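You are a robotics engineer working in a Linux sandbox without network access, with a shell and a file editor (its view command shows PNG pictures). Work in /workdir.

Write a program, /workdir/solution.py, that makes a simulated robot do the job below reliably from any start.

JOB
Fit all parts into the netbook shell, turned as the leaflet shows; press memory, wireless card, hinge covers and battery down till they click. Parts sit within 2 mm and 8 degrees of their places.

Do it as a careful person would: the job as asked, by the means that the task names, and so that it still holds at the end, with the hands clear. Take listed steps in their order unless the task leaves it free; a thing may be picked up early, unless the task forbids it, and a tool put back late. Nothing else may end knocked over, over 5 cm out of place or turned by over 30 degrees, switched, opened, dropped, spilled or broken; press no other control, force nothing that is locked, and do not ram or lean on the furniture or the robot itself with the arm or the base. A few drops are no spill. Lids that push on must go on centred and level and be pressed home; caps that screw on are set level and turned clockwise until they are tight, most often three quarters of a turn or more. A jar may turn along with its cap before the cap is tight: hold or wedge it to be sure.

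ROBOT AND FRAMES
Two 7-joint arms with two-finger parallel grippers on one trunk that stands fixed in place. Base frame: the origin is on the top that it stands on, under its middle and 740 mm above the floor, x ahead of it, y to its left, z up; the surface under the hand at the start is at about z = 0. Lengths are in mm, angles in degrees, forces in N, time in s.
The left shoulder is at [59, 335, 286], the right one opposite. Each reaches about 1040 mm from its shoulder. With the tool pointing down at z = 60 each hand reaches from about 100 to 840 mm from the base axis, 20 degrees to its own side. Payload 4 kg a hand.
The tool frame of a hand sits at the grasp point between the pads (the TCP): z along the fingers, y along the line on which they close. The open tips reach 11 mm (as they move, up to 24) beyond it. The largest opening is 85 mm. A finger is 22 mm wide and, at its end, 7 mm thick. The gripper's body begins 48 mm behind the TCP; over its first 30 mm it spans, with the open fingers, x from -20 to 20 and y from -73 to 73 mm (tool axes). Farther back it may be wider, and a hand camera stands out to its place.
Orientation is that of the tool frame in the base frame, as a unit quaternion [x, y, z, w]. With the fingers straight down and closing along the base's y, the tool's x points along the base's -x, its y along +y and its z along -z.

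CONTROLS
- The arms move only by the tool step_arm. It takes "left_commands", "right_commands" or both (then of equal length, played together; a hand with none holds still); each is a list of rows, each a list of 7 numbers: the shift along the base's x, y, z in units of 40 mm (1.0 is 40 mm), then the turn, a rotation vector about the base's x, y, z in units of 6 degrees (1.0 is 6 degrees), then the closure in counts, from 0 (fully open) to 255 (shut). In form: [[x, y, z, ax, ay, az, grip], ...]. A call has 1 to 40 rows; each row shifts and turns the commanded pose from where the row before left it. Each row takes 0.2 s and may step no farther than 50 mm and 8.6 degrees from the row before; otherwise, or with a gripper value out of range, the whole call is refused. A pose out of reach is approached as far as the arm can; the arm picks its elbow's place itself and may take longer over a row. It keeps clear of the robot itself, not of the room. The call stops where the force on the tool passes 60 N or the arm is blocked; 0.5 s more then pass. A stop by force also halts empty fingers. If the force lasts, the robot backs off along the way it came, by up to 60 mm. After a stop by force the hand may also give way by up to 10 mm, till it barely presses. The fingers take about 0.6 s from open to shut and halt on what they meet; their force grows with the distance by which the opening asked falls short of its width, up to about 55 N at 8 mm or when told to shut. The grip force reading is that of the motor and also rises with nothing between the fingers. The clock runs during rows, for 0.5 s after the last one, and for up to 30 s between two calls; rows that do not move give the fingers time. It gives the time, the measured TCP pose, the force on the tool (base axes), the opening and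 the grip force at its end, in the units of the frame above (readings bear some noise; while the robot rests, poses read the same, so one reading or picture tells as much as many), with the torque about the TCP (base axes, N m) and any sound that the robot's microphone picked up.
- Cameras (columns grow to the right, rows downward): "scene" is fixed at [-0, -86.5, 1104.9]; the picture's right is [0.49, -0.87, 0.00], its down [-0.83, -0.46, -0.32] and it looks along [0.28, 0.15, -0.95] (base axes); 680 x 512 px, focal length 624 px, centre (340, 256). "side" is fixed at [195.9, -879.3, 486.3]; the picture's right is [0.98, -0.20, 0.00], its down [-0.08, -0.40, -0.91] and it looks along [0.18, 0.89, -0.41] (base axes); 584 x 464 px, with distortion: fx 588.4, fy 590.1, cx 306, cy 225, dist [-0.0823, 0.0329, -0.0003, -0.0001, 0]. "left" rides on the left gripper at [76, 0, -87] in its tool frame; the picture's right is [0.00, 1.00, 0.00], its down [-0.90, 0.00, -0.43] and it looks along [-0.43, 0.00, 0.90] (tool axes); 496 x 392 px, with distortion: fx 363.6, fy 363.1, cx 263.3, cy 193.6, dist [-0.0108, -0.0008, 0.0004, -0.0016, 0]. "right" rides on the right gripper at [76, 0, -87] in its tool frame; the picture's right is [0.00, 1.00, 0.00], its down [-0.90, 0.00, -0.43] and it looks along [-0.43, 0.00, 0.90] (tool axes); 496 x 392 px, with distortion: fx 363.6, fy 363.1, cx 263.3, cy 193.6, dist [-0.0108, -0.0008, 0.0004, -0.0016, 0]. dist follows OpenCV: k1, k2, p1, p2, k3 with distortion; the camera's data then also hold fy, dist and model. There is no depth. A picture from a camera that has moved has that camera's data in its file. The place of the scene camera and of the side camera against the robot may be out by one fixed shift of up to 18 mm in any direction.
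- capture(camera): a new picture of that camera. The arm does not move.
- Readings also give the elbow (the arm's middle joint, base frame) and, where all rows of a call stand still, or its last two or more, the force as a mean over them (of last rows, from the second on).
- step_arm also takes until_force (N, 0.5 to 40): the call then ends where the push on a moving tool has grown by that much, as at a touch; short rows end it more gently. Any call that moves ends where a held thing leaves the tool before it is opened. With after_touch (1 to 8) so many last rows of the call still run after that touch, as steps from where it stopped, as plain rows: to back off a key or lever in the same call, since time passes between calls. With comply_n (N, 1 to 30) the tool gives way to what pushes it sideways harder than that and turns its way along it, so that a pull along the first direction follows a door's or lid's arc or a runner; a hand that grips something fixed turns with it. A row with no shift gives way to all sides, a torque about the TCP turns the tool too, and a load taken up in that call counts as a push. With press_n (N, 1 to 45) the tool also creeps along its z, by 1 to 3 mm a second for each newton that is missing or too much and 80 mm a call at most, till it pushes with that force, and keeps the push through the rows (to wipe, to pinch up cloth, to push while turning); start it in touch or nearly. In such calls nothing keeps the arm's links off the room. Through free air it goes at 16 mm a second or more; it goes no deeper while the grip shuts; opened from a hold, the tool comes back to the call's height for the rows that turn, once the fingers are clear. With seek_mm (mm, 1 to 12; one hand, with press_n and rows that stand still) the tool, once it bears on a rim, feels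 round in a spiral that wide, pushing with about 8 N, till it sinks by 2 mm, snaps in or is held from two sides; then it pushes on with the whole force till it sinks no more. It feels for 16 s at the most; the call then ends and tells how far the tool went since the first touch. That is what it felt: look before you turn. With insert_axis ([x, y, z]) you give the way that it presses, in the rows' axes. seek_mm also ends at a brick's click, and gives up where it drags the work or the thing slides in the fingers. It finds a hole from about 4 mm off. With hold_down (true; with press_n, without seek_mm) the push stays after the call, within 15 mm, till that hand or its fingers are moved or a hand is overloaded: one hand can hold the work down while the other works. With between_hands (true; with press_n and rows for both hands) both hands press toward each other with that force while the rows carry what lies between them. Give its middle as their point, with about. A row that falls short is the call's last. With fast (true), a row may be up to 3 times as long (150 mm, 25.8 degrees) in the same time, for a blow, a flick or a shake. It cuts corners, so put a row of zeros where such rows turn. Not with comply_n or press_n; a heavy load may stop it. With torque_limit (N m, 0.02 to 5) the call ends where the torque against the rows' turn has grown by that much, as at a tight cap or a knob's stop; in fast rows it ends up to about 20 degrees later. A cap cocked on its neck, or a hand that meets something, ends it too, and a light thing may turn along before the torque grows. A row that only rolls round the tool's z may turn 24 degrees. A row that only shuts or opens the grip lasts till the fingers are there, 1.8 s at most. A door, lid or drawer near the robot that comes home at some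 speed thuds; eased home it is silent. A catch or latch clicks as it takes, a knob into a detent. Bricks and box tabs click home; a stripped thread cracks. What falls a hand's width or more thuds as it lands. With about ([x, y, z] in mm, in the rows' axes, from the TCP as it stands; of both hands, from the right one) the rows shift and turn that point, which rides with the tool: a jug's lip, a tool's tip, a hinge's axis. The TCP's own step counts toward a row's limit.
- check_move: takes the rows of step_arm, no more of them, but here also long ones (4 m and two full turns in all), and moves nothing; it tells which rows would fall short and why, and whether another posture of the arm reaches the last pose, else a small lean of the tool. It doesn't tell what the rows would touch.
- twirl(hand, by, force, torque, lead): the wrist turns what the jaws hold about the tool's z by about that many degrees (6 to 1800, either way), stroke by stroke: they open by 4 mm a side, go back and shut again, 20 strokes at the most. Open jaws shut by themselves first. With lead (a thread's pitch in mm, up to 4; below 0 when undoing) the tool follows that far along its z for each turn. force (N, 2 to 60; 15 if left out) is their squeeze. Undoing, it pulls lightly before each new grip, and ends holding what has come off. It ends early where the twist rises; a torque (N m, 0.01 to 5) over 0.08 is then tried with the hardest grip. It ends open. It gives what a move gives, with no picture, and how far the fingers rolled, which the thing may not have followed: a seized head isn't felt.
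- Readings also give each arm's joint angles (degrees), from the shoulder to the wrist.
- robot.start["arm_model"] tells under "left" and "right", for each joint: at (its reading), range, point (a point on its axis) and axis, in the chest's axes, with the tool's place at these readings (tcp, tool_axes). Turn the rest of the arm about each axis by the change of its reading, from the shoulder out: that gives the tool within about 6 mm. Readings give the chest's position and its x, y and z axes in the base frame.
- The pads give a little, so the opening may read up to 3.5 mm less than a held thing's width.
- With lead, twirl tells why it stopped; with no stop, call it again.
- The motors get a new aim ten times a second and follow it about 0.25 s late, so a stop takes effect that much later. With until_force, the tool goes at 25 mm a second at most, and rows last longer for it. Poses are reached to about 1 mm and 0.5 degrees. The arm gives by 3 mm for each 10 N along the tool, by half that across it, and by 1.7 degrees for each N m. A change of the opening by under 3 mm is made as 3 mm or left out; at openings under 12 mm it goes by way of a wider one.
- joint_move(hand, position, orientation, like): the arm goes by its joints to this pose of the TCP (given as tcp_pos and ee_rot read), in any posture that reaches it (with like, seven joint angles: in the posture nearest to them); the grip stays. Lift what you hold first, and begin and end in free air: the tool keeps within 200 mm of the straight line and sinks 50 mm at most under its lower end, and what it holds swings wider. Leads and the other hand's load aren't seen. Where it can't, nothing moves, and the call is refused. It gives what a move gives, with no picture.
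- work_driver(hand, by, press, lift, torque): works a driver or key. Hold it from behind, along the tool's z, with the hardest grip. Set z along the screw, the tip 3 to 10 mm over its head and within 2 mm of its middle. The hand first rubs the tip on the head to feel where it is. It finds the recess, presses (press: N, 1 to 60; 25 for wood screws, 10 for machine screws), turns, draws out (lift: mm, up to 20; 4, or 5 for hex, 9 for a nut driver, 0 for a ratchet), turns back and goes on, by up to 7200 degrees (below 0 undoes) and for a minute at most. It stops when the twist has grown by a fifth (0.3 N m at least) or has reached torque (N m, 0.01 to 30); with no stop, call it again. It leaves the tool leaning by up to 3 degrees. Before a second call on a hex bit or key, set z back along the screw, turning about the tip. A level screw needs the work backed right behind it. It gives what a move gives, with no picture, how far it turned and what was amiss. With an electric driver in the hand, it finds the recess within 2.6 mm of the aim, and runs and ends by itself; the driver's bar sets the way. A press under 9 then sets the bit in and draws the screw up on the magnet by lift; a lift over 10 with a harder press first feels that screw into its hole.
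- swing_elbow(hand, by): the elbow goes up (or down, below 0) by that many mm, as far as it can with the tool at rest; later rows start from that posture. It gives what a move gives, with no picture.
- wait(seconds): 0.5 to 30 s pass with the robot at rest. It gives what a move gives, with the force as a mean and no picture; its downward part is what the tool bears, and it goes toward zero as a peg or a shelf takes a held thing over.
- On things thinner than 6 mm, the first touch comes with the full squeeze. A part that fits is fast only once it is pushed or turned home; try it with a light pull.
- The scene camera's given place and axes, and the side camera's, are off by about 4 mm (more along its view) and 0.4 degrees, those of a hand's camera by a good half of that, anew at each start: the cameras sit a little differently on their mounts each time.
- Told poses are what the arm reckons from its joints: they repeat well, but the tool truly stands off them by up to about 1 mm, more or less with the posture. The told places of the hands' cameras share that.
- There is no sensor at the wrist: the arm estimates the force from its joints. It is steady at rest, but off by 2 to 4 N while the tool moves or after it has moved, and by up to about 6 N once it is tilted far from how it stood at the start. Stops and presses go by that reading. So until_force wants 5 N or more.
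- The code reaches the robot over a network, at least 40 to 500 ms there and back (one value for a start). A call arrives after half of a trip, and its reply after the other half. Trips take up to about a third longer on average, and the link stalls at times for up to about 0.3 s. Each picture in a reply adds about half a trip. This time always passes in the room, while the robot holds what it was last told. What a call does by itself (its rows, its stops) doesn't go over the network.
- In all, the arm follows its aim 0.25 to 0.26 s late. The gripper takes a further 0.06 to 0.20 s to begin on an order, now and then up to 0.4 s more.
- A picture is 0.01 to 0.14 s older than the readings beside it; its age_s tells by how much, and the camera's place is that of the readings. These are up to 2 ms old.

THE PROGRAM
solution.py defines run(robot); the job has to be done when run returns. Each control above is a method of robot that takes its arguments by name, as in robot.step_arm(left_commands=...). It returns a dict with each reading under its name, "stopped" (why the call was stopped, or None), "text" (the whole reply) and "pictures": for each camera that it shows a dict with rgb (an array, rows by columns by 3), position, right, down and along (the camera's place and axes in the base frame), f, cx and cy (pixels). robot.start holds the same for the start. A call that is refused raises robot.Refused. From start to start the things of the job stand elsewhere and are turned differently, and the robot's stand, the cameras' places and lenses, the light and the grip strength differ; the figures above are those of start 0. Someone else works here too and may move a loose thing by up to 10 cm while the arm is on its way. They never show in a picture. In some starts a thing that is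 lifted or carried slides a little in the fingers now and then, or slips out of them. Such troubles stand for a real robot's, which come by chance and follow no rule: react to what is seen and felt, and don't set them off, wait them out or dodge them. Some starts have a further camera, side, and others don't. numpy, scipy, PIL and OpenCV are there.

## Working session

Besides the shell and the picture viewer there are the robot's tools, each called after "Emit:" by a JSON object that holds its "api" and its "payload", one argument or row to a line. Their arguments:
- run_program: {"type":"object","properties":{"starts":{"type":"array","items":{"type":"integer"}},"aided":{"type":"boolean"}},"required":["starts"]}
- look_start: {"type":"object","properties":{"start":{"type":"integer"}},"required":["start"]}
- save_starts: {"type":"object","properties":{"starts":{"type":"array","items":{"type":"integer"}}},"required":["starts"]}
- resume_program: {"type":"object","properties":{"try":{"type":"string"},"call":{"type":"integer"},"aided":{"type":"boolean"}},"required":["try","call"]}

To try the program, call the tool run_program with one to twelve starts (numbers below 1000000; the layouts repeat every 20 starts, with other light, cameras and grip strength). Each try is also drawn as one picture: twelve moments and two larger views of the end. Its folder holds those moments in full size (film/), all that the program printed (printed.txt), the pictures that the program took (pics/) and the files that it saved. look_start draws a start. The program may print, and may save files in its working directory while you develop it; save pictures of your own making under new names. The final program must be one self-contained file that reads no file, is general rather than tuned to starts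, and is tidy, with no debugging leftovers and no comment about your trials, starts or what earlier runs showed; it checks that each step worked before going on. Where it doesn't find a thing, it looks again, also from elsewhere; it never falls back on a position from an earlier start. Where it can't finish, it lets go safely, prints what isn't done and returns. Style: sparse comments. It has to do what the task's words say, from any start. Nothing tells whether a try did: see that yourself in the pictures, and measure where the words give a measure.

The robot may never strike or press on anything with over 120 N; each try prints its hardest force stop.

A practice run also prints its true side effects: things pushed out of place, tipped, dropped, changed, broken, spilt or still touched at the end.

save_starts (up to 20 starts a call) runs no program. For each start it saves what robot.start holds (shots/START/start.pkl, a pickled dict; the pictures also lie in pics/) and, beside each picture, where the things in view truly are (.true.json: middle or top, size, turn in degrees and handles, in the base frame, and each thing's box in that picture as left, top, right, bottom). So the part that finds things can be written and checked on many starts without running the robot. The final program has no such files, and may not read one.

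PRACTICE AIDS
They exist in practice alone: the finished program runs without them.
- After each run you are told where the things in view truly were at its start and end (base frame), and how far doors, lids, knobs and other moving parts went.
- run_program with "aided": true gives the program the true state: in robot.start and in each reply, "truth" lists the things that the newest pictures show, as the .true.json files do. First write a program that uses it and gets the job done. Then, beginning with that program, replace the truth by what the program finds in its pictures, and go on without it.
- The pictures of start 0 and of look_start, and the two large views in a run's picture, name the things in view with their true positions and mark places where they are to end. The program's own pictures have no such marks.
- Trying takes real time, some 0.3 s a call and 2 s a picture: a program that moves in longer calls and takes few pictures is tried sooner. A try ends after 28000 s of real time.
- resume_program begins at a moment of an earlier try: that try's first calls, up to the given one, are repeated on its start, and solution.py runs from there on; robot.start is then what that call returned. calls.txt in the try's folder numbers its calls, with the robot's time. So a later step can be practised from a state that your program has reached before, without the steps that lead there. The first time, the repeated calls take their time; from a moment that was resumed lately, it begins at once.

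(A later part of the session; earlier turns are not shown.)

```bash
cd /workdir && cat src/j_scout.py src/i_search.py
```

```text
# ---------------------------------------------------------------- looking round

class Stuck(Exception):
    """The job can't go on."""


class Scout:
    """Finds out, with the cameras of both hands, where everything is."""

    def __init__(self, robot):
        self.hands = [Hand(robot, side) for side in ('left', 'right')]
        self.bench = Bench([(hand.shoulder, 47, 700) for hand in self.hands] + STAND_POSTS)
        for hand, other in zip(self.hands, self.hands[::-1]):
            hand.bench, hand.other = self.bench, other
        self.shell = Seat(SHELL, None, 0, 0, 0, 0)
        self.seats = leaflet_seats(self.shell)

    def use(self, hand):
        hand.other.park()
        return hand

    def glance(self, point, distance, seen=(), side=None, goal=None):
        """A picture of point by the hand that has it easiest, and would go on to goal most easily."""
        efforts = {}
        for hand in self.hands:
            spans = [norm(p + UP * hand.wrist - hand.shoulder) for p in (point, goal) if p is not None]
            efforts[hand] = (next(hand.viewpoints(point, distance, seen, side), [math.inf])[0] + 2 * hand.parked
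                             + sum(max(0, span - 640) + max(0, 340 - span) for span in spans) / 30)
        for hand in sorted(self.hands, key=efforts.get):
            view = self.use(hand).glance(point, distance, seen, side) if efforts[hand] < math.inf else None
            if view:
                return view
        return None

    def find_shell(self):
        views = []
        for inward in (20, 70, -30, 110):
            tag('first')
            views += filter(None, [hand.peek(inward) for hand in self.hands])
            fit = fit_shell(guess_shell(self.bench, views), views)
            note('guess', fit.score, fit.pose[:3, 3], yaw_of(fit.pose))
            if fit.score > 0.3:
                self.bench.place_wall(fit.pose)
                tag('over')
                view = self.glance(fit.pose[:3, 3], 420, side=UP)
                if view:
                    views.append(view)
                    fit = fit_shell(guess_shell(self.bench, [view]), [view])
                    note('over', fit.score, fit.pose[:3, 3], yaw_of(fit.pose))
                    if fit.score > 0.42:
                        return fit.pose, views
        raise Stuck('the shell is not to be seen')

    def sweep(self, columns=(-330, -110, 110, 330), rows=(-250, -60, 120), distance=420):
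        """Pictures from above of a grid of places round the shell."""
        places = apply(self.shell.thing.pose, [[x, y, 0] for x in columns for y in rows])
        views = []
        tag('survey')
        for hand in sorted(self.hands, key=lambda hand: hand.parked):
            own = [p for p in places if hand is min(self.hands, key=lambda arm: abs(norm((p - arm.shoulder)[:2]) - 400))]
            while own:
                own.sort(key=lambda p: -norm(p - hand.pose[:3, 3]))
                views.append(self.use(hand).glance(own.pop(), distance, side=UP))
        return [view for view in views if view]

    def adjust(self, views):
        """Brings the pictures in line with what is known of their cameras by now."""
        for hand in self.hands:
            own = [view for view in views if view.side == hand.side]
            hand.gain = white_balance(own)
            for view in own:
                view.adjust(hand.mount, hand.gain)

    def chart(self, views):
        bench = self.bench
        ramp = bench.leaflet = leaflet_ramp(bench, views, self.shell.thing.pose)
        bench.hull = np.maximum(bench.barred, np.where(ramp > 0, ramp, carved(bench, views, worktops=ramp.any())))

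    def chart_near(self, thing, views):
        """Renews the map of low unknown things round thing."""
        bench, ground = self.bench, self.bench.ground(self.bench.grid)
        near = np.linalg.norm(bench.grid - thing.middle[:2], axis=-1) < thing.kind.model.radius + 40
        near &= ndimage.maximum_filter(bench.hull, 5) < bench.table + 45
        near &= sum(view.open.take(view.find(np.dstack([bench.grid, ground]))) for view in views) >= 2
        bench.hull = np.where(near, np.minimum(carved(bench, views, 300), ground + 20), bench.hull)

    def survey(self):
        bench = self.bench
        pose, views = self.find_shell()
        shell = self.shell.thing = Thing(SHELL, pose)
        bench.things = [shell]
        views += self.sweep()
        self.adjust(views)
        mat = Thing(MAT, find_mat(bench, views, pose))
        bench.things.append(mat)
        self.chart(views)
        for hand in sorted(self.hands, key=lambda hand: hand.parked):
            seen = []
            tag('calib')
            for _ in range(4):
                seen += filter(None, [self.use(hand).glance(shell.middle, 290, seen)])
            if seen:
                hand.mount, shell.pose = calibrate(seen, shell.pose)
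            views += seen
        bench.table = shell.pose[2, 3] - MAT_THICKNESS
        self.adjust(views)
        mat.pose = find_mat(bench, views, shell.pose)
        detect(bench, [seat.kind for seat in self.seats] + [STRIP, STRIP, PAD], views)
        self.chart(views)

    def missing(self):
        """The kinds of the parts that are neither seated nor known to lie anywhere."""
        wanted = collections.Counter(seat.kind for seat in self.seats if not seat.thing)
        return list((wanted - collections.Counter(thing.kind for thing in self.bench.loose())).elements())

    def views_of(self, point, distance, count, goal=None):
        views = []
        for _ in range(count):
            views += filter(None, [self.glance(point, distance, views, goal=goal)])
        return views

    def look_round(self, point):
        """Looks for missing parts round point, and takes off the map what is no longer there."""
        bench = self.bench
        tag('near')
        views = self.views_of(point, 320, 3)
        detect(bench, self.missing(), views)
        bench.hull = np.maximum.reduce([bench.barred, bench.leaflet, np.minimum(bench.hull, carved(bench, views, 400))])

    def refit(self, thing, views, spreads, slack, pose=None, prior=None):
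        pose = thing.pose if pose is None else pose
        screens = self.bench.screens(thing.kind, pose, [thing], [thing.seat.on.thing] if thing.seat else [])
        return fit_edges(thing.kind.model, pose, views, spreads, slack, screens, prior)

    def touch_up(self, thing, views):
        """Refits a loose thing that is about where it is thought to be, keeping its tilt; returns the score."""
        fit = self.refit(thing, views, (3, 1.5, 1), stiffness_in(thing.pose, thing.middle, (1.2, 1.2, 1, 0.2, 0.2, 2)))
        note('touch up ' + thing.kind.name, fit, thing.pose)
        if fit.score > 0.35:
            thing.pose = fit.pose
        return fit.score

    def study(self, thing, views):
        """The best account of a loose thing in these pictures, be it as another part of the same colour."""
        bench = self.bench
        bench.things.remove(thing)
        for view in views:
            view.account(bench.things)
        found = sightings(bench, thing.kind, thing.middle, 4, views, 10, [thing.pose])[:1]
        if found[0].quality < 1.1:
            for kind in dict.fromkeys(seat.kind for seat in self.seats if not seat.thing):
                if kind is not thing.kind and kind.stuff == thing.kind.stuff:
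                    found += [rival for rival in sightings(bench, kind, thing.middle, 5, views, 10)[:1] if rival.quality > 0.9]
        bench.things.append(thing)
        return max(found, key=lambda sighting: sighting.merit)

    def orient(self, thing, views):
        """Looks at a block's sides until its signs show which way up it is. If all are plain, the sign is
        taken to be underneath, unless the seat has just refused it that way up."""
        kind, least = thing.kind, thing.kind.signs[0].least
        poses = [thing.pose @ T for T in kind.twins()]
        sides = [(T, T[:3, :3] @ sign.normal) for T in poses for sign in kind.signs]
        for T, side in sorted(sides, key=lambda pair: -pair[1][2])[:4]:
            plain = all((contrast(kind, pose, views) or 0) < least for pose in poses)
            if plain and side[2] > -0.45 and contrast(kind, T, views) is None:
                views += filter(None, [self.glance(thing.middle, thing.range, side=side)])
        contrasts = [contrast(kind, T, views) for T in poses]
        note('signs', contrasts)
        unseen = -1 if thing.refused else least
        scores = [unseen - 0.01 * (1 - T[2, 2]) if value is None else value for T, value in zip(poses, contrasts)]
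        thing.pose, thing.refused = poses[np.argmax(scores)], False
        self.touch_up(thing, views)

    def inspect(self, thing, goal=None):
        """Looks at a loose thing from close by and returns the pictures; if it is gone, looks round for it instead."""
        bench = self.bench
        tag('inspect ' + thing.kind.name)
        views = self.views_of(thing.middle, thing.range, 3, goal)
        best = self.study(thing, views) if views else None
        note('study', thing.kind.name, len(views), best and (best.kind.name, best.middle, round(tilt_of(best.pose)), 'c%.2f e%.2f q%.2f' % (best.colours, best.edges, best.quality)))
        if not best or (best.quality < 0.75 and best.edges < 0.55):
            bench.things.remove(thing)
            bench.mistaken.append((thing.kind, thing.middle))
            self.look_round(thing.middle)
            return []
        thing.kind, thing.pose, thing.studied = best.kind, best.pose, True
        if thing.kind.signs:
            self.orient(thing, views)
        for other in bench.loose():
            if other is not thing and norm(other.middle - thing.middle) < other.kind.model.radius + thing.kind.model.radius + 25:
                self.touch_up(other, views)
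        self.chart_near(thing, views)
        return views

    def search(self, kind):
        """Looks for a part that is missing: among its look-alikes, then everywhere, then everywhere more closely."""
        bench = self.bench
        note('SEARCH', kind.name)
        for thing in bench.loose():
            if kind in self.missing() and thing.kind.stuff == kind.stuff and not thing.studied:
                self.inspect(thing)
        for grid in ((), (range(-400, 401, 160), (-320, -170, -20, 130), 280)):
            if kind in self.missing():
                views = self.sweep(*grid)
                detect(bench, self.missing(), views)
                if kind in self.missing():
                    for thing in bench.loose():
                        bench.things.remove(thing)
                    detect(bench, self.missing(), views)


# ---------------------------------------------------------------- finding parts

class Sighting:
    """A guess at a thing, with how well its colours and its edges agree with the pictures."""

    def __init__(self, kind, pose, edges, views, gap):
        self.kind, self.pose, self.edges, self.views = kind, pose, edges, views
        rest, fall = kind.resting(pose[2, :3])
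        self.oddness = 0.04 * (fall > 0.5) + 0.05 * (rest[2] < 0.9) + 0.03 * np.clip(gap - 2.5, 0, 5) * (kind.model.size[2] > 7)
        self.middle = apply(self.pose, kind.model.middle)
        self.judge()

    def judge(self):
        model = self.kind.model
        gained, area = colour_match(model, self.pose[None], self.views, 1500)
        self.colours = gained[0] / max(area[0], 1.0)
        spill = []
        for view in self.views:
            wide = max(4, round(4 * view.f[0] / norm(self.middle - view.camera[:3, 3])))
            at = np.flatnonzero(view.silhouette(model, self.pose, wide) & ~view.silhouette(model, self.pose, 1) & view.open)
            spill += list(np.maximum(view.news(self.kind.stuff, at), 0))
        self.spill = np.mean(spill or [0])
        self.quality = self.colours + self.edges - 1.5 * self.spill - self.oddness
        self.merit = (self.quality - 0.4 * (len(self.views) < 2)) * (area[0] / len(self.views)) ** 0.2


def colour_match(model, poses, views, most):
    """Per pose: the area in which the model accounts for the pictures better than what is known, and its whole area."""
    step = max(1, len(model.skin) // most)
    points = np.c_[model.skin, np.ones(len(model.skin))][::step].T.astype(np.float32)
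    faces = (model.normals * model.areas[:, None] * step)[::step].T.astype(np.float32)
    gained, area = np.zeros(len(poses)), np.zeros(len(poses))
    for view in views:
        A = (inv(view.camera) @ poses).astype(np.float32)
        to_eye = -unit(np.einsum('njk,nj->nk', A[:, :3, :3], A[:, :3, 3])).astype(np.float32)
        at = view.index(*(A[:, k] @ points for k in range(3)))
        weight = np.maximum(to_eye @ faces, 0) * view.open.take(at)
        gained += (weight * view.news(model.skin_stuffs[::step], at)).sum(1)
        area += weight.sum(1)
    return gained, area


def poses_from(kind, states, table):
    """A state is x, y, the lowest corner's height, the yaw, the tilt about x and y, and the number of the rest."""
    model = kind.model
    rests = np.array([turn_onto(rest, UP) for rest in kind.rests])[states[:, 6].astype(int)]
    tilts, yaws = (Rotation.from_rotvec(v, degrees=True) for v in (states[:, [4, 5, 5]] * [1, 1, 0], np.outer(states[:, 3], UP)))
    poses = np.tile(np.eye(4), (len(states), 1, 1))
    poses[:, :3, :3] = R = (tilts * yaws).as_matrix() @ rests
    poses[:, :2, 3] = states[:, :2] - (R @ model.middle)[:, :2]
    poses[:, 2, 3] = table + states[:, 2] - (R[:, 2] @ model.corners.T).min(1)
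    return poses


def rough_poses(kind, spot, spread, views, table, rng):
    """Poses near spot whose colours match well: half of them lying flat, half tilted, on each of the kind's rests."""
    n, kept, tries = 500, 6, 14
    tilt = 16 if kind.model.radius < 45 else 7
    groups = np.array(list(itertools.product(range(len(kind.rests)), (0, 1))))
    rest, tilted = np.repeat(groups, n, 0).T
    N = len(rest)
    states = np.c_[rng.normal(spot[:2], spread, (N, 2)), rng.choice([0, 8, 8, 15], N), rng.uniform(0, 360, N),
                   rng.normal(0, tilt, (N, 2)) * tilted[:, None], rest]
    scores = colour_match(kind.model, poses_from(kind, states, table), views, 120)[0]
    best = (np.argsort(-scores.reshape(-1, n))[:, :kept] + n * np.arange(len(groups))[:, None]).ravel()
    states, tilted = states[best], tilted[best]
    for scale in np.geomspace(1, 0.1, 11):
        steps = rng.normal(0, scale, (len(states), tries, 7)) * [spread / 2 + 1, spread / 2 + 1, 4, 14, tilt / 2, tilt / 2, 0]
        steps *= rng.random(steps.shape) < 0.6
        steps[:, :, 4:6] *= tilted[:, None, None]
        steps[:, 0] = 0
        trials = states[:, None] + steps
        trials[..., 2] = np.clip(trials[..., 2], 0, 32)
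        trials[..., 4:6] = np.clip(trials[..., 4:6], -40, 40)
        scores = colour_match(kind.model, poses_from(kind, trials.reshape(-1, 7), table), views, 260)[0].reshape(-1, tries)
        states, scores = trials[np.arange(len(states)), scores.argmax(1)], scores.max(1)
    poses, found = poses_from(kind, states, table), []
    leading = (scores.reshape(-1, kept) == scores.reshape(-1, kept).max(1, keepdims=True)).ravel()
    for k in np.lexsort([-scores, ~leading]):
        if scores[k] > 0.7 * scores.max() and not any(
                tilted[k] == t and kind.apart(poses[k], T) < 2.5 + kind.model.radius / 12 for T, t in found):
            found.append((poses[k], tilted[k]))
    return found


def best_views(views, spot, radius, most=4):
    """The views that show spot best, from sides that differ."""
    shown = {view: view.shows(spot, radius) for view in views}
    left, chosen = [view for view in views if shown[view] > 0.5], []

    def cost(view):
        way = spot - view.camera[:3, 3]
        alike = [max(0.0, 1 - norm(unit(way) - unit(spot - other.camera[:3, 3])) / 0.4) for other in chosen]
        return norm(way) / 300 + 2 * unit(way)[2] + sum(alike) - 4 * shown[view]

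    while left and len(chosen) < most:
        chosen.append(min(left, key=cost))
        left.remove(chosen[-1])
    return chosen


def sightings(bench, kind, spot, spread, views, most, guesses=()):
    """The likely poses of a thing of this kind near spot, best first."""
    fits = []
    for T, tilted in [(T, True) for T in guesses] + rough_poses(kind, spot, spread, views, bench.table, bench.rng)[:most]:
        slack = stiffness_in(T, apply(T, kind.model.middle), (3, 3, 3, *[8 if tilted else 0.02] * 2, 8))
        fits.append(fit_edges(kind.model, T, views, (5, 3, 1.5, 1)[kind.model.radius < 30:], slack, bench.screens(kind, T)))
    length = max([1] + [fit.count for fit in fits])
    found = [Sighting(kind, fit.pose, 0.3 + (fit.score - 0.3) * fit.count / length, views, bench.gap_under(kind, fit.pose))
             for fit in fits]
    return sorted(found, key=lambda sighting: -sighting.quality)


def contrast(kind, pose, views):
    """How plainly the views show a block's signs if it has this pose, or None if none of them faces a camera."""
    found = []
    for sign, view in itertools.product(kind.signs, views):
        dark, light = apply(pose, sign.dark), apply(pose, sign.light)
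        facing = unit(view.camera[:3, 3] - dark[0]) @ pose[:3, :3] @ sign.normal
        if facing > 0.33 and view.open.take(view.find(light)).all():
            dark, light = (sample(view.image, view.project(points)[None])[0].mean(-1) for points in (dark, light))
            found.append((trim_mean(np.log((light + 5) / (dark + 5)), 0.25), facing ** 2))
    return np.average([value for value, _ in found], weights=[weight for _, weight in found]) if found else None


def likely_spots(bench, kind, views, count):
    """Places where the views show unaccounted colours in about the amounts that this kind has."""
    model = kind.model
    areas = np.bincount(model.skin_stuffs, model.areas * np.maximum(model.normals[:, 2], 0))
    stuffs = np.flatnonzero(areas > 0.04 * areas.sum())
    points = np.dstack([bench.grid, np.full(bench.SHAPE, bench.table + 6 + 0.7 * model.high[2])])
    news, seen = np.zeros((len(stuffs) + 1, *bench.SHAPE)), np.zeros(bench.SHAPE)
    for view in views:
        at = view.find(points)
        shown = view.open.take(at)
        weight = unit(points[shown] - view.camera[:3, 3])[:, 2] ** 6
        news[:, shown] += weight * np.vstack([np.maximum(view.news(stuffs[:, None], at[shown]), 0), view.known.take(at[shown])])
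        seen[shown] += weight
    news /= seen + 0.2
    side = 2 * round(max(model.size[:2]) / 2 / bench.CELL) + 1
    inner, outer = (ndimage.uniform_filter(news, (1, n, n)) * (n * bench.CELL) ** 2 for n in (side, side + 6))
    clear = (outer - inner)[-1] / (((side + 6) ** 2 - side ** 2) * bench.CELL ** 2)
    score = np.minimum(inner[:-1], areas[stuffs, None, None]).sum(0) / areas[stuffs].sum() * clear ** 2
    score = ndimage.uniform_filter(score, max(1, side // 3)) * (np.maximum(bench.leaflet, bench.barred) < 20)
    spots = []
    while len(spots) < count and score.max() > 0.03:
        spots.append(points[np.unravel_index(score.argmax(), score.shape)])
        score[np.linalg.norm(points - spots[-1], axis=-1) < 0.8 * model.radius + 9] = 0
    return spots


def detect(bench, wanted, views):
    """Adds to the bench as many of the wanted kinds as the views show, the big ones first."""
    wanted = list(wanted)
    for least in (60, 25, 0):
        kinds = list(dict.fromkeys(kind for kind in wanted if kind.model.radius > least))
        if not kinds:
            continue
        for view in views:
            view.account(bench.things)
        found = []
        for kind in kinds:
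            for spot in likely_spots(bench, kind, views, wanted.count(kind) + 5):
                chosen = best_views(views, spot, 0.8 * kind.model.radius + 5)
                if chosen:
                    found += sightings(bench, kind, spot, 3 + kind.model.radius / 7, chosen, 6)[:1]
        while found:
            best = max(found, key=lambda sighting: sighting.merit)
            found.remove(best)
            good = best.kind in wanted and best.quality > 0.6 and best.colours > 0.15 and sum(
                kind is best.kind and norm(spot - best.middle) < 15 for kind, spot in bench.mistaken) < 2
            note('  seen' if good else '  not' if best.colours > 0.1 else None, best.kind.name, best.middle, 'c%.2f e%.2f s%.2f q%.2f' % (best.colours, best.edges, best.spill, best.quality), len(best.views))
            if good:
                wanted.remove(best.kind)
                bench.things.append(Thing(best.kind, best.pose))
                rivals = [s for s in found if norm(s.middle - best.middle) < s.kind.model.radius + best.kind.model.radius]
                for view in {view for rival in rivals for view in rival.views}:
                    view.account(bench.things)
                for rival in rivals:
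                    rival.judge()
        wanted = [kind for kind in wanted if kind not in kinds]


# ---------------------------------------------------------------- finding out where the room is free

def see_through(view, bench, worktops=False):
    """The pixels that show only the table and known things, or else the grey worktops next to it."""
    view.account(bench.things)
    strange = view.known < 0.72
    per_mm = view.f[0] / (view.camera[2, 3] - bench.table)
    if worktops:
        grey = (cv2.medianBlur(LIKENESS[STUFFS.index('worktop')][view.code], 5) > 0.6).astype(np.uint8)
        strange &= cv2.morphologyEx(grey, cv2.MORPH_OPEN, disc(round(12 * per_mm))) == 0
    for thing in bench.things:
        if thing.kind is not MAT:
            strange &= ~view.silhouette(thing.kind.model, thing.pose, round(2.5 * per_mm))
    strange = cv2.morphologyEx(strange.astype(np.uint8), cv2.MORPH_OPEN, disc(round(3.2 * per_mm)))
    return (cv2.morphologyEx(strange, cv2.MORPH_CLOSE, disc(5)) == 0) & view.open


def carved(bench, views, reach=700, worktops=False):
    """Per cell: the height up to which something unknown may stand on it."""
    ground = bench.ground(bench.grid).ravel()
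    places, hull = bench.grid.reshape(-1, 2), np.full(ground.shape, UNSEEN)
    for view in views:
        clear = see_through(view, bench, worktops)
        cells = np.flatnonzero(np.linalg.norm(places - view.camera[:2, 3], axis=1) < reach)
        for level in np.r_[0:40:4, 40:UNSEEN:12]:
            cells = cells[hull[cells] > ground[cells] + level]
            free = cells[clear.take(view.find(np.c_[places[cells], ground[cells] + level]))]
            hull[free] = ground[free] + level if level else bench.table
    return hull.reshape(bench.SHAPE)


def leaflet_ramp(bench, views, shell):
    """The heights of the leaflet that leans back behind the shell, or 0; views from the side would look under it."""
    def foot(x, y):
        return (np.abs(x) < 210) & (y > 0) & (y < 30), (np.abs(x) < 245) & (y > -25) & (y < 30) & ((y < 0) | (np.abs(x) > 220))

    strange = mosaic(bench, views, 0.0, lambda view: 1.0 - 2.0 * see_through(view, bench))
    strange[np.linalg.norm(bench.grid - apply(shell, [0, 200, 0])[:2], axis=-1) > 400] = 0
    score, guess = best_match(bench, strange, foot, yaw_of(shell) + np.arange(-16, 17, 2))
    if score < 1.0:
        return np.zeros(bench.SHAPE)
    fit = fit_edges(LEAFLET, guess, views, (8, 4, 2), (8, 8, 0.1, 1, 0.1, 3), own_fingers)
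    note('leaflet', score, fit.score, twist_between(shell, guess)[[0, 1, 5]], twist_between(shell, fit.pose))
    x, y = np.moveaxis((bench.grid - fit.pose[:2, 3]) @ fit.pose[:2, :2], -1, 0)
    return np.where((np.abs(x) < LEAFLET.high[0] + 5) & (y > -6) & (y < 300), np.clip(8 + 2.1 * y, 5, UNSEEN), 0)
```

```bash
cd /workdir && cat src/g_arm.py src/h_plan.py
```

```text
# ---------------------------------------------------------------- the arms

CRUISE = 44.0
CAMERA_STAND = np.array([[0.28 * (105 - z), 0, z, 25] for z in range(105, 800, 40)] + [[0, 0, z, 110] for z in (800, 950)])
STAND_POSTS = [((0, 0), 48, 125), ((-60, 0), 60, 400)] + [((x, y), 16, 110) for x in (45, 62) for y in (-13, 13)]
HAND_BALLS = np.array([[0, 0, -40, 75], [66, 0, -110, 60], [0, 0, -150, 55], [0, 0, -205, 55], [0, 0, -260, 55]])
SHARES = np.linspace(0, 1, 9)[1:, None]
Posture = collections.namedtuple('Posture', 'span bearing aside bend winding elbow wrist')


class Slipped(Exception):
    """The held thing has left the fingers."""


def tool_turn(yaw, pitch=0.0):
    """Fingers down, turned by yaw; pitch leans the tool so that its camera looks more nearly straight down."""
    return rz(yaw) @ turn([0, pitch, 0]) @ DOWN


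def yaw_and_lean(T):
    R = T[:3, :3] @ DOWN
    yaw = yaw_of(R)
    return yaw, turn_of(R @ rz(-yaw))


def lean_of(T):
    return 180 - tilt_of(T)


def backed(T, distance):
    return shifted(T, -distance * T[:3, 2])


def link_balls(shoulder, elbow, wrist):
    """Balls, as rows of middle and radius, that fill the upper arm and the forearm."""
    return np.c_[np.vstack([shoulder + SHARES * (elbow - shoulder), elbow + SHARES * (wrist - elbow)]), np.full(16, 52)]


def gap_between(a, b):
    return (np.linalg.norm(a[:, None, :3] - b[:, :3], axis=2) - a[:, 3:] - b[:, 3]).min()


class Chain:
    """An arm's joints. The robot follows a pose with the least motion of them, and so does this model."""

    def __init__(self, start, side):
        model = start['arm_model'][side]
        chest = frame(np.array(start['chest axes']).T, start['chest position'])
        self.points, self.axes = apply(chest, model['point']), unit(model['axis']) @ chest[:3, :3].T
        self.tool = chest @ frame(Rotation.from_matrix(np.array(model['tool_axes']).T).as_matrix(), model['tcp'])
        self.zero, self.limits = np.array(model['at'], float), np.array(model['range'], float)
        self.limits += [[5, -5], [3, -3], [5, -5], [8, -1], [35, -35], [0, -2], [4, -4]]
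        self.limits[5, 0] = 10

    def place(self, joints):
        """A point on each joint's axis, that axis, and the tool's pose."""
        R, p, points, axes = np.eye(3), np.zeros(3), [], []
        for point, axis, angle in zip(self.points, self.axes, joints - self.zero):
            points.append(R @ point + p)
            axes.append(R @ axis)
            R = R @ turn(angle * axis)
            p = points[-1] - R @ point
        return np.array(points), np.array(axes), frame(R, p) @ self.tool

    def follow(self, joints, T):
        for _ in range(2):
            points, axes, tool = self.place(joints)
            J = np.vstack([np.cross(axes, tool[:3, 3] - points).T / 300, axes.T])
            error = np.r_[(T - tool)[:3, 3] / 300, cv2.Rodrigues(T[:3, :3] @ tool[:3, :3].T)[0].ravel()]
            joints = joints + np.degrees(J.T @ np.linalg.solve(J @ J.T + 1e-4 * np.eye(6), error))
        return joints

    def balls(self, joints):
        points, _, tool = self.place(joints)
        return np.vstack([link_balls(*points[1::2]), np.c_[apply(tool, HAND_BALLS[:, :3]), HAND_BALLS[:, 3]]])

    def margins(self, joints, others):
        """What is left to each joint's ends, to the camera stand and to the other arm's balls."""
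        balls = self.balls(joints)
        return np.r_[joints - self.limits[:, 0], self.limits[:, 1] - joints,
                     gap_between(balls, CAMERA_STAND) / 3, (gap_between(balls, others) - 25) / 3]


class Arm:
    """Moves one arm. goal is the commanded pose, pose the measured one."""

    def __init__(self, robot, side):
        self.robot, self.side = robot, side
        self.chain = Chain(robot.start, side)
        self.shoulder, elbow, wrist = self.chain.points[1::2]
        self.upper, self.fore = norm(elbow - self.shoulder), norm(wrist - elbow)
        self.wrist = norm(self.chain.tool[:3, 3] - wrist)
        self.outward = 1 if side == 'left' else -1
        self.other = None
        self.mount, self.gain = MOUNT, 1.0
        self.counts = 0
        self.offset = np.zeros(3)
        self.snaps = 0
        self.read(robot.start)
        self.goal = self.pose

    def read(self, reply):
        R = Rotation.from_quat(reply[self.side + '_ee_rot']).as_matrix()
        self.pose = frame(R, reply[self.side + '_tcp_pos'] + self.offset)
        self.force = np.array(reply[self.side + '_force'], float)
        self.width = float(reply[self.side + '_grip_width'])
        self.squeeze = float(reply[self.side + '_finger_force'])
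        self.joints = np.array(reply[self.side + '_joint angles'], float)
        self.elbow = np.array(reply[self.side + '_elbow'], float)
        self.snaps += 'snap' in reply.get('text', '')

    def posture(self, T):
        """With the elbow up: the span from shoulder to wrist, its bearing, the last three joints' angles, and the elbow."""
        v = T[:3, 3] - self.wrist * T[:3, 2] - self.shoulder
        span, bearing = norm(v), math.atan2(v[1], v[0])
        d = min(max(span, 150.0), self.upper + self.fore - 1)
        slope = math.asin(v[2] / span) - math.acos((self.fore ** 2 + d ** 2 - self.upper ** 2) / (2 * self.fore * d))
        cb, sb, cs, ss = math.cos(bearing), math.sin(bearing), math.cos(slope), math.sin(slope)
        forearm = np.array([[-ss * cb, -ss * sb, cs], [sb, -cb, 0], [cs * cb, cs * sb, ss]])
        M = forearm @ T[:3, :3]
        aside = math.degrees(math.atan2(-M[1, 2], -M[0, 2]))
        return Posture(span, math.degrees(bearing), aside, tilt_of(M), wrap(aside - yaw_of(M)),
                       self.shoulder + v - self.fore * forearm[2], self.shoulder + v)

    def strain(self, T):
        """0 for a comfortable pose, infinite for one out of reach."""
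        p = self.posture(T)
        if not (252 < p.span < self.upper + self.fore - 12 and 15 < p.bend < 112 and abs(p.aside) < 115
                and abs(p.winding) < 163 and abs(p.bearing) < 140
                and gap_between(link_balls(self.shoulder, p.elbow, p.wrist), CAMERA_STAND) > 10):
            return math.inf
        return (max(0, p.span - 640) + max(0, 330 - p.span) + max(0, abs(p.winding) - 115) + 3 * max(0, 28 - p.bend)
                + max(0, abs(p.aside) - 70)) / 30

    def path(self, A, B, winding, step):
        """Poses from A to B, swinging round the shoulder and turning the way that the last joint allows."""
        (yaw_a, lean_a), (yaw_b, lean_b) = yaw_and_lean(A), yaw_and_lean(B)
        first, last = self.posture(A), self.posture(B)
        begin, end = winding + wrap(first.winding - winding), last.winding
        if abs(wrap(yaw_b - yaw_a)) < 15 and abs(wrap(end - begin)) < 25:
            end = begin + wrap(end - begin)
        change = (end - last.aside + last.bearing) - (begin - first.aside + first.bearing)
        change += wrap(yaw_b - yaw_a - change)
        a, b = A[:3, 3], B[:3, 3]
        za, zb = (complex(*(p - self.shoulder)[:2]) for p in (a, b))
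        sweep = np.angle(zb) - np.angle(za)
        swing = math.degrees(sweep) if abs(sweep) >= 0.3 else 0.0
        lean_b = rz(-swing) @ lean_b
        length = norm([sweep * max(abs(za), abs(zb)), abs(zb) - abs(za), (b - a)[2]]) if swing else norm(b - a)
        angle = abs(change) + norm(lean_b - lean_a) + abs(sweep) * max(norm(lean_a), norm(lean_b))
        n = max(1, math.ceil(length / step), math.ceil(angle / 8))
        poses = []
        for s in np.arange(1, n + 1) / n:
            p = a + s * (b - a)
            if swing:
                z = (abs(za) + s * (abs(zb) - abs(za))) * np.exp(1j * (np.angle(za) + s * sweep))
                p[:2] = self.shoulder[:2] + [z.real, z.imag]
            poses.append(frame(turn(rz(s * swing) @ (lean_a + s * (lean_b - lean_a))) @ tool_turn(yaw_a + s * change), p))
        return poses, end

    def legs(self, stops, step=45.0):
        legs, last, winding = [], self.goal, -self.joints[6] * self.outward
        for stop in stops:
            leg, winding = self.path(last, stop, winding, step)
            legs.append(leg)
            last = stop
        return legs

    def rows(self, poses):
        return [[float(x) for x in np.r_[(B[:3, 3] - A[:3, 3]) / 40, turn_of(B[:3, :3] @ A[:3, :3].T) / 6]] + [self.counts]
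                for A, B in zip([self.goal] + poses, poses)]

    def foresees(self, stops):
        """Whether the way through these poses leaves every margin, or makes none worse that is used up already."""
        joints, others = self.joints, self.other.chain.balls(self.other.joints)[4:]
        least = np.minimum(0, self.chain.margins(joints, others) - 2)
        for T in sum(self.legs(stops), []):
            joints = self.chain.follow(joints, T)
            if (self.chain.margins(joints, others) < least).any():
                return False
        return True

    def can(self, stops):
        """Asks the robot whether it could go through these poses."""
        legs = self.legs(stops)
        for stride in (1, 2, 3, 5, 8):
            poses = [T for leg in legs for T in leg[::-stride][::-1]]
            if len(poses) <= 40:
                break
        try:
            reply = self.robot.check_move(**{self.side + '_commands': self.rows(poses)})
        except self.robot.Refused:
            return False
        return 'fall short' not in reply['text']

    def send(self, rows, **options):
        reply = self.robot.step_arm(**{self.side + '_commands': rows}, **options)
        self.read(reply)
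        return reply['stopped']

    def still(self, n):
        return [[0.0] * 6 + [self.counts]] * n

    def move(self, *stops, rest=1, step=45.0, **options):
        """Goes through these poses, halting briefly at each; tells whether nothing stopped it."""
        poses = [T for leg in self.legs(stops, step) for T in leg + leg[-1:] * (len(leg) > 1)]
        rows = self.rows(poses) + self.still(rest)
        for k in range(0, len(rows), 40):
            if self.send(rows[k:k + 40], **options):
                self.goal = self.pose
                return False
        self.goal = stops[-1]
        return True

    def command_for(self, T):
        """The command that brings the tool to T, if it stands off its command as it does now."""
        return frame(T[:3, :3] @ self.pose[:3, :3].T @ self.goal[:3, :3], T[:3, 3] + self.goal[:3, 3] - self.pose[:3, 3])

    def home_in(self, T, share=1.0):
        """Comes to T always from the same side, so that the joints' friction leaves the same error each time."""
        T = self.command_for(nudged(self.pose, share * twist_between(self.pose, T)))
        above = backed(T, 5)
        return self.move(nudged(above, [1.2, 1.2, 0, 0, 0, 0.8]), above, backed(T, 2), T, until_force=12)

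    def approach(self, T, way):
        """Comes gently to T, the last bit along this way; tells whether it met nothing."""
        return self.move(self.command_for(shifted(T, -6 * way)), self.command_for(T), step=5, until_force=12)

    def feel(self, T, way, force):
        """Goes this way until it is level with T or a touch has halted it twice in one place; returns what is left to go."""
        left = (T - self.pose)[:3, 3] @ way
        for _ in range(4):
            arrived = self.move(shifted(self.goal, left * way), step=2.5, until_force=force)
            before, left = left, (T - self.pose)[:3, 3] @ way
            if abs(left) < 0.35 or before - left < 0.6 or (arrived and left > 1):
                break
        return left

    def seek(self, force):
        """Feels round for the way down, bearing lightly on the rim."""
        self.send(self.still(3), press_n=force, seek_mm=2.5, insert_axis=[0, 0, -1])
        self.goal = self.pose

    def open_to(self, width):
        self.counts = int(np.clip(round((85.2 - width) * 3), 0, 255))

    def jaws(self, width):
        self.open_to(width)
        self.send(self.still(1))
        self.send(self.still(1))

    def raise_elbow(self):
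        way = unit(self.pose[:3, 3] - self.wrist * self.pose[:3, 2] - self.shoulder)
        out = self.elbow - self.shoulder
        out -= (out @ way) * way
        top = unit(UP - way[2] * way)
        if unit(out) @ top < 0.94 and norm(out) * top[2] - out[2] > 8:
            try:
                self.read(self.robot.swing_elbow(hand=self.side, by=float(norm(out) * top[2] - out[2])))
            except self.robot.Refused:
                pass

    def unwind(self):
        """Takes the usual posture, if the shoulder or the wrist is turned the other way round."""
        p = self.posture(self.pose)
        if max(abs(self.joints[2]), abs(self.joints[4]), abs(self.joints[0] + p.bearing * self.outward)) > 95:
            like = [-p.bearing * self.outward, 20, 0, 90, 0, p.bend, self.joints[6]]
            R = rz(-self.joints[6] * self.outward - p.winding) @ self.pose[:3, :3]
            try:
                self.read(self.robot.joint_move(hand=self.side, position=(self.pose[:3, 3] - self.offset).tolist(), like=like,
                                                orientation=Rotation.from_matrix(R).as_quat().tolist()))
                self.goal = self.pose
            except self.robot.Refused:
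                pass

    def look(self):
        trunks = [[*arm.shoulder[:2], z, 48] for arm in (self, self.other) for z in range(30, 300, 30)]
        balls = np.vstack([trunks, self.chain.balls(self.joints)[:16], self.other.chain.balls(self.other.joints)])
        picture = self.robot.capture(camera=self.side)['pictures'][self.side]
        view = View(picture, self.side, self.mount, self.width, self.gain, balls)
        self.offset = self.offset + view.tool[:3, 3] - self.pose[:3, 3]
        self.pose = view.tool
        return view


class Hand(Arm):
    """An arm that knows the bench and what it holds.
    hold is the held thing's pose in the tool's frame as last seen, and grasped that pose as it should be."""

    def __init__(self, robot, side):
        super().__init__(robot, side)
        self.bench = None
        self.held, self.hold, self.grasped = None, None, None
        self.part_width, self.grip_width = 0.0, 0.0
        self.parked = False
        self.parking = list(itertools.product((70, 90, 50, 30, 10, -10, -25), (420, 350, 300)))

    def send(self, rows, **options):
        stopped = super().send(rows, **options)
        if self.held and (self.width < self.grip_width - 3.5 or self.squeeze < 2 or 'left the tool' in (stopped or '')):
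            self.goal = self.pose
            raise Slipped
        return stopped

    def look(self):
        view = super().look()
        if self.held:
            self.held.pose = view.tool @ self.hold
        return view

    def low_points(self):
        points = [fingers(round(w)).cloud for w in {self.width, max(0.0, 85.2 - self.counts / 3)}]
        if self.held:
            points.append(apply(self.hold, self.held.kind.model.edge_points[::3]))
        return np.vstack(points)

    def lifted(self, T, height=CRUISE):
< truncated lines 320-353 >
...          if not self.foresees(stops):
                continue
            if self.can(stops):
                self.parked = False
                if not self.move(*stops):
                    self.move(raised(self.goal, 30))
                    return False
                self.raise_elbow()
                if norm(self.pose[:3, 3] - B[:3, 3]) > 2.5:
                    self.goal = self.pose
                return norm(self.pose[:3, 3] - B[:3, 3]) < 8
            refusals += 1
            if refusals == 12:
                break
        return False

    def viewpoints(self, point, distance, seen, side):
        """Poses that show point, best first: easy to reach, unlike the views seen, and from this side if one is given."""
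        options, now = [], self.posture(self.goal).winding
        for yaw, pitch, far in itertools.product(range(0, 360, 20), (-14, 0, 20, 38), (1.0, 1.35, 1.9)):
            R = tool_turn(yaw, pitch)
            way = R @ self.mount[:3, 2]
            T = frame(R, point - far * distance * way - R @ self.mount[:3, 3])
            cost = self.strain(T) + 6 * (far - 1) + abs(pitch) / 60 + abs(self.posture(T).winding - now) / 120
            for view in seen:
                cost += 5 * max(0.0, 1 - norm(way - unit(point - view.camera[:3, 3])) / 0.62)
            if side is not None:
                cost += 10 * (1 + way @ side)
            if cost < math.inf:
                options.append((cost, T, far * distance))
        heights, low = self.bench.heights(), self.low_points()
        for cost, T, far in sorted(options, key=lambda option: option[0]):
            sight = apply(self.mount, np.outer(np.arange(20, 30 if side is UP else far - 50, 8), UP))
            if self.bench.headroom(heights, [T], np.vstack([WRIST.cloud, low, sight]))[0] > 8:
                yield cost, T

    def glance(self, point, distance, seen=(), side=None):
        """A picture of point, or None if this hand can't get one."""
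        if not self.held:
            self.open_to(85)
        for _, T in itertools.islice(self.viewpoints(point, distance, seen, side), 0, 12, 2):
            if self.travel(T):
                return self.look()
        return None

    def peek(self, inward):
        """A picture from on high that is taken without reaching out any further, for a room that isn't known yet."""
        self.open_to(85)
        self.unwind()
        out = (self.pose[:3, 3] - self.wrist * self.pose[:3, 2] - self.shoulder) * [1, 1, 0]
        wrist = self.shoulder * [1, 1, 0] + unit(out) * min(380.0, norm(out)) + UP * (390 + self.wrist)
        yaw = math.degrees(math.atan2(out[1], out[0])) - inward * self.outward
        T = backed(frame(tool_turn(yaw, 12), wrist), -self.wrist)
        return self.look() if self.foresees([T]) and self.can([T]) and self.move(T) else None

    def park(self):
        """Out of the other arm's way: to the side if there is room, else drawn in."""
        self.open_to(85)
        for place in list(self.parking):
            if not self.parked:
                bearing, radius = place[0] * self.outward, place[1]
                T = frame(tool_turn(bearing + 180), self.shoulder * [1, 1, 0] + rz(bearing) @ [radius, 0, 345])
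                self.parked = self.bench.headroom(self.bench.heights(), [T], WRIST.cloud)[0] > 10 and self.travel(T)
                if self.parked:
                    self.parking.sort(key=lambda other: other[0] != place[0])
                    self.unwind()

# ---------------------------------------------------------------- choosing a grasp and a place to set down

RELEASE = 1.7
LEAST_DEPTH = 4.7


class Grasp:
    """The tool turned by R on a grip, and shifted across it by offset; tips is where they first reach the faces."""

    def __init__(self, kind, grip, R, face, offset):
        self.R, self.width = R, grip.size[1]
        self.x, z = (face @ R[:, ::2] - [offset, 0]).T
        self.x, z = self.x[np.abs(self.x) <= 11], z[np.abs(self.x) <= 11]
        self.usable = len(z) > 0 and abs(self.x.mean()) < 6.5
        if self.usable:
            self.z = z - z.min() + 0.25
            self.tips = frame(R, grip.middle + R @ [offset, 0, z.min() - 0.25])
            self.deepest = min(10.0, self.z.max() + 0.25)
            self.balance = apply(inv(self.tips), kind.model.middle)[0]
            self.base = grip.cost

    def cost(self, depth):
        held = self.z <= depth
        bite = 2 * (depth - self.z[held].mean()) if held.any() else 0.0
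        if bite < 0.9:
            return math.inf
        x = self.x[held]
        return (self.base + 7 / bite + 0.06 * abs(x.mean() - self.balance) + 0.08 * abs(x.mean())
                + 0.04 * max(0.0, 14 - np.ptp(x)))

    def tool(self, depth):
        return backed(self.tips, tip_reach(self.width) - depth)


@functools.lru_cache(maxsize=None)
def grasps_of(kind):
    """Lists of grasps, one list for each way of turning the tool."""
    families = []
    for grip in kind.grips:
        up = UP if abs(grip.axis[2]) < 0.5 else np.array([0.0, 1.0, 0.0])
        u, v = (np.linspace(0.25 - s / 2, s / 2 - 0.25, max(2, round(s / step))) for s, step in zip(grip.size[::2], (1, 0.5)))
        face = (u[:, None, None] * np.cross(grip.axis, up) + v[:, None] * up).reshape(-1, 3)
        for y, pitch in itertools.product((grip.axis, -grip.axis), np.arange(32) * 11.25):
            z = turn(pitch * y) @ -up
            families.append((np.c_[np.cross(y, z), y, z], grip, face))
    return families


def room(cloud, tips, width, spare, margin, inner):
    """How much further the fingers, opened by spare a side, could go in before they met the cloud."""
    q = (cloud - tips[:3, 3]) @ tips[:3, :3]
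    x, y = np.abs(q[:, 0]), np.abs(q[:, 1]) - width / 2
    beyond = y - spare - 7 - margin
    lift = np.where((beyond > 0) | (x > 11 + margin), 13 + np.maximum(beyond, 0) / 0.64, 0)
    return (q[:, 2] + lift)[(y > inner) & (beyond < 23) & (x < 13 + margin)].min(initial=99.0)


class Plan:
    """Take the thing with hand, the tool at grasp in its frame, and bring it to target; seat is None on a detour.
    The fingers stand off by spare before they shut, and touch down with the thing still drop above its target."""

    def __init__(self, cost, hand, family, grasp, width, spare, drop, target, seat):
        self.cost, self.hand, self.family, self.grasp = cost, hand, family, grasp
        self.width, self.spare, self.drop, self.target, self.seat = width, spare, drop, target, seat


class Planner:
    OFFSETS = (0, 2, -2, 4, -4, 6, -6, 9, -9, 12, -12, 14.5, -14.5)

    def __init__(self, bench, hands, thing, penalties):
        self.bench, self.hands, self.thing, self.penalties = bench, hands, thing, penalties
        self.kind = thing.kind
        self.heights = bench.heights(thing)
        self.around = bench.cloud(thing.middle, self.kind.model.radius + 42, thing)
        self.own = thing.cloud()
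        self.families = grasps_of(self.kind)
        self.picks = functools.lru_cache(maxsize=None)(self.picks)
        self.strains = {}

    def rough_tool(self, family, pose):
        R, grip, _ = self.families[family]
        return pose @ backed(frame(R, grip.middle), tip_reach(grip.size[1]))

    def strain(self, hand, T):
        key = hand.side, (T.round(2) + 0.0).tobytes()
        if key not in self.strains:
            self.strains[key] = max(hand.strain(T), hand.strain(backed(T, 30))) + hand.parked + self.penalties[hand]
        return self.strains[key]

    def clear(self, T):
        return self.bench.headroom(self.heights, [T, backed(T, 30), raised(T, 30)], WRIST.cloud).min() > 4

    def picks(self, family):
        """For one way of turning the tool: each grasp with the depth that the fingers reach, their spare and its cost."""
        R, grip, face = self.families[family]
        found = []
        for offset in self.OFFSETS:
            grasp = Grasp(self.kind, grip, R, face, offset)
            if not grasp.usable:
                continue
            tips = self.thing.pose @ grasp.tips
            for spare, margin, cost in ((4.0, 1.5, 0.0), (2.5, 1.0, 0.7), (1.7, 0.5, 1.6)):
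                depth = min(grasp.deepest, room(self.around, tips, grasp.width, spare, margin, -margin) - 0.4,
                            room(self.own, tips, grasp.width, spare, margin, 0.5) - 0.4)
                if grasp.cost(depth) < math.inf:
                    found.append((grasp, depth, spare, cost))
                if depth == grasp.deepest:
                    break
        return found

    def best_grasp(self, family, target, cloud, drop):
        """The cheapest grasp of a family that has room both where the thing lies and at target."""
        best, there = None, {}
        for grasp, depth, spare, cost in self.picks(family):
            if grasp not in there:
                there[grasp] = room(cloud, target @ grasp.tips, grasp.width, RELEASE, 0.6, -0.6) - 0.5
            depth = min(depth, max(there[grasp], min(LEAST_DEPTH, there[grasp] + drop)))
            cost += grasp.cost(depth) + 0.5 * max(0.0, depth - there[grasp])
            if cost < (best[0] if best else math.inf):
                best = cost, grasp.tool(depth), grasp.width, spare, max(0.0, depth - there[grasp] - 0.5)
        if best and self.clear(self.thing.pose @ best[1]) and self.clear(target @ best[1]):
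            return best
        return None

    def choose(self, options, cloud_at, seat):
        best = None
        for cost, hand, family, target in sorted(options, key=lambda option: option[0])[:400]:
            if best and cost + 0.7 >= best.cost:
                break
            found = self.best_grasp(family, target, cloud_at(target), 2.8 if seat else 0.0)
            if found and (not best or cost + found[0] < best.cost):
                best = Plan(cost + found[0], hand, family, *found[1:], target, seat)
        return best

    def takes(self, most_lean):
        """Each hand and family with which the thing is in reach where it lies, and the cost of that."""
        for family in range(len(self.families)):
            T = self.rough_tool(family, self.thing.pose)
            if lean_of(T) < most_lean and abs(T[2, 1]) < 0.62:
                for hand in self.hands:
                    cost = self.strain(hand, T) + lean_of(T) / 15 + self.families[family][1].cost + self.penalties[hand, family]
                    if cost < math.inf:
                        yield hand, family, cost

    def straight(self, seat):
        """The best plan that takes the thing right to its seat, or None."""
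        options, targets = [], seat.poses()
        for hand, family, cost in self.takes(42):
            winding = hand.posture(self.rough_tool(family, self.thing.pose)).winding
            for target in targets:
                if (target[2, :3] @ self.families[family][0][:, 2]) < -0.92:
                    T = self.rough_tool(family, target)
                    more = self.strain(hand, T) + lean_of(T) / 7
                    if more < math.inf:
                        options.append((cost + more + abs(hand.posture(T).winding - winding) / 200, hand, family, target))
        cloud = self.bench.cloud(apply(targets[0], self.kind.model.middle), self.kind.model.radius + 42, self.thing)
        return self.choose(options, lambda target: cloud, seat)

    def outcome(self, family):
        """The cost and the tool's pitch with which the thing is best set down in this grasp, upright if it can be."""
        options = [(math.inf, 0.0)]
        for pitch in np.arange(-3, 5) * 11.25:
            rest, fall = self.kind.resting(self.families[family][0] @ tool_turn(0, pitch)[2])
            if fall < (24 if rest[2] > 0.9 else 13):
                options.append((25 * (1 - rest[2]) + abs(pitch) / 15 + fall / 5, pitch))
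        return min(options)

    def detour(self, seat):
        """The best plan that sets the thing down in a free spot, from where it is easier to fit; or None."""
        goal = seat.poses()[0][:3, 3]
        spots = {hand: free_spots(self.bench, self.heights, self.hands, hand, self.thing, goal) for hand in self.hands}
        takes = []
        for hand, family, cost in self.takes(52):
            more, pitch = self.outcome(family)
            if more < math.inf and spots[hand]:
                takes.append((cost + more + spots[hand][0][0], hand, family, pitch, cost + more))
        options = []
        takes = (take for take in sorted(takes, key=lambda take: take[0])
                 if any(self.clear(self.thing.pose @ pick[0].tool(pick[1])) for pick in self.picks(take[2])[:2]))
        for _, hand, family, pitch, cost in itertools.islice(takes, 12):
            for (more, spot), yaw in itertools.product(spots[hand], range(0, 360, 30)):
                target = lying(self.kind, tool_turn(yaw, pitch) @ self.families[family][0].T, spot)
                more += self.strain(hand, self.rough_tool(family, target)) + 2 * norm(turn_of(
                    seat.nearest(target)[:3, :3] @ target[:3, :3].T)) / 180
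                if more < math.inf:
                    options.append((cost + more, hand, family, target))
        cloud = functools.lru_cache(maxsize=None)(
            lambda x, y: self.bench.cloud(np.array([x, y, 0]), self.kind.model.radius + 42, self.thing))
        return self.choose(options, lambda target: cloud(*apply(target, self.kind.model.middle)[:2].round()), None)


def lying(kind, R, spot):
    """The pose turned by R in which the middle is over spot and the lowest corner level with it."""
    p = spot - R @ kind.model.middle
    p[2] = spot[2] - (kind.model.corners @ R[2]).min()
    return frame(R, p)


def free_spots(bench, heights, hands, hand, thing, goal):
    """A few flat, free spots that hand reaches, each with a cost that is low where the way on to goal is easy."""
    def strain(arm, p):
        span = np.linalg.norm(p + UP * (arm.wrist + 25) - arm.shoulder, axis=-1)
        return (np.maximum(0, span - 560) + np.maximum(0, 380 - span)) / 50 + np.where((span > 700) | (span < 270), 50, 0)

    levels = bench.table + np.array([MAT_THICKNESS, 0.0])
    free = bench.CELL * np.array([ndimage.distance_transform_edt((np.abs(heights - level) < 1) & ~bench.uneven)
                                  for level in levels])
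    p = np.dstack([bench.grid, levels[free.argmax(0)]])
    need = thing.kind.model.radius + 12
    cost = (strain(hand, p) + np.min([strain(arm, p) + strain(arm, goal) for arm in hands], 0) + free.argmax(0)
            + np.maximum(0, need + 70 - free.max(0)) / 30 + np.linalg.norm(p - goal, axis=-1) / 300)
    outlying = (free.argmax(0) == 1) & (np.linalg.norm(p - bench.things[0].middle, axis=-1) > 300)
    cost[outlying | (free.max(0) < need) | (np.linalg.norm(p - thing.middle, axis=-1) < 30)] = math.inf
    spots = []
    while len(spots) < 4 and cost.min() < 50:
        ij = np.unravel_index(cost.argmin(), cost.shape)
        spots.append((cost[ij], p[ij]))
        cost[np.linalg.norm(p - p[ij], axis=-1) < 70] = math.inf
    return spots
```

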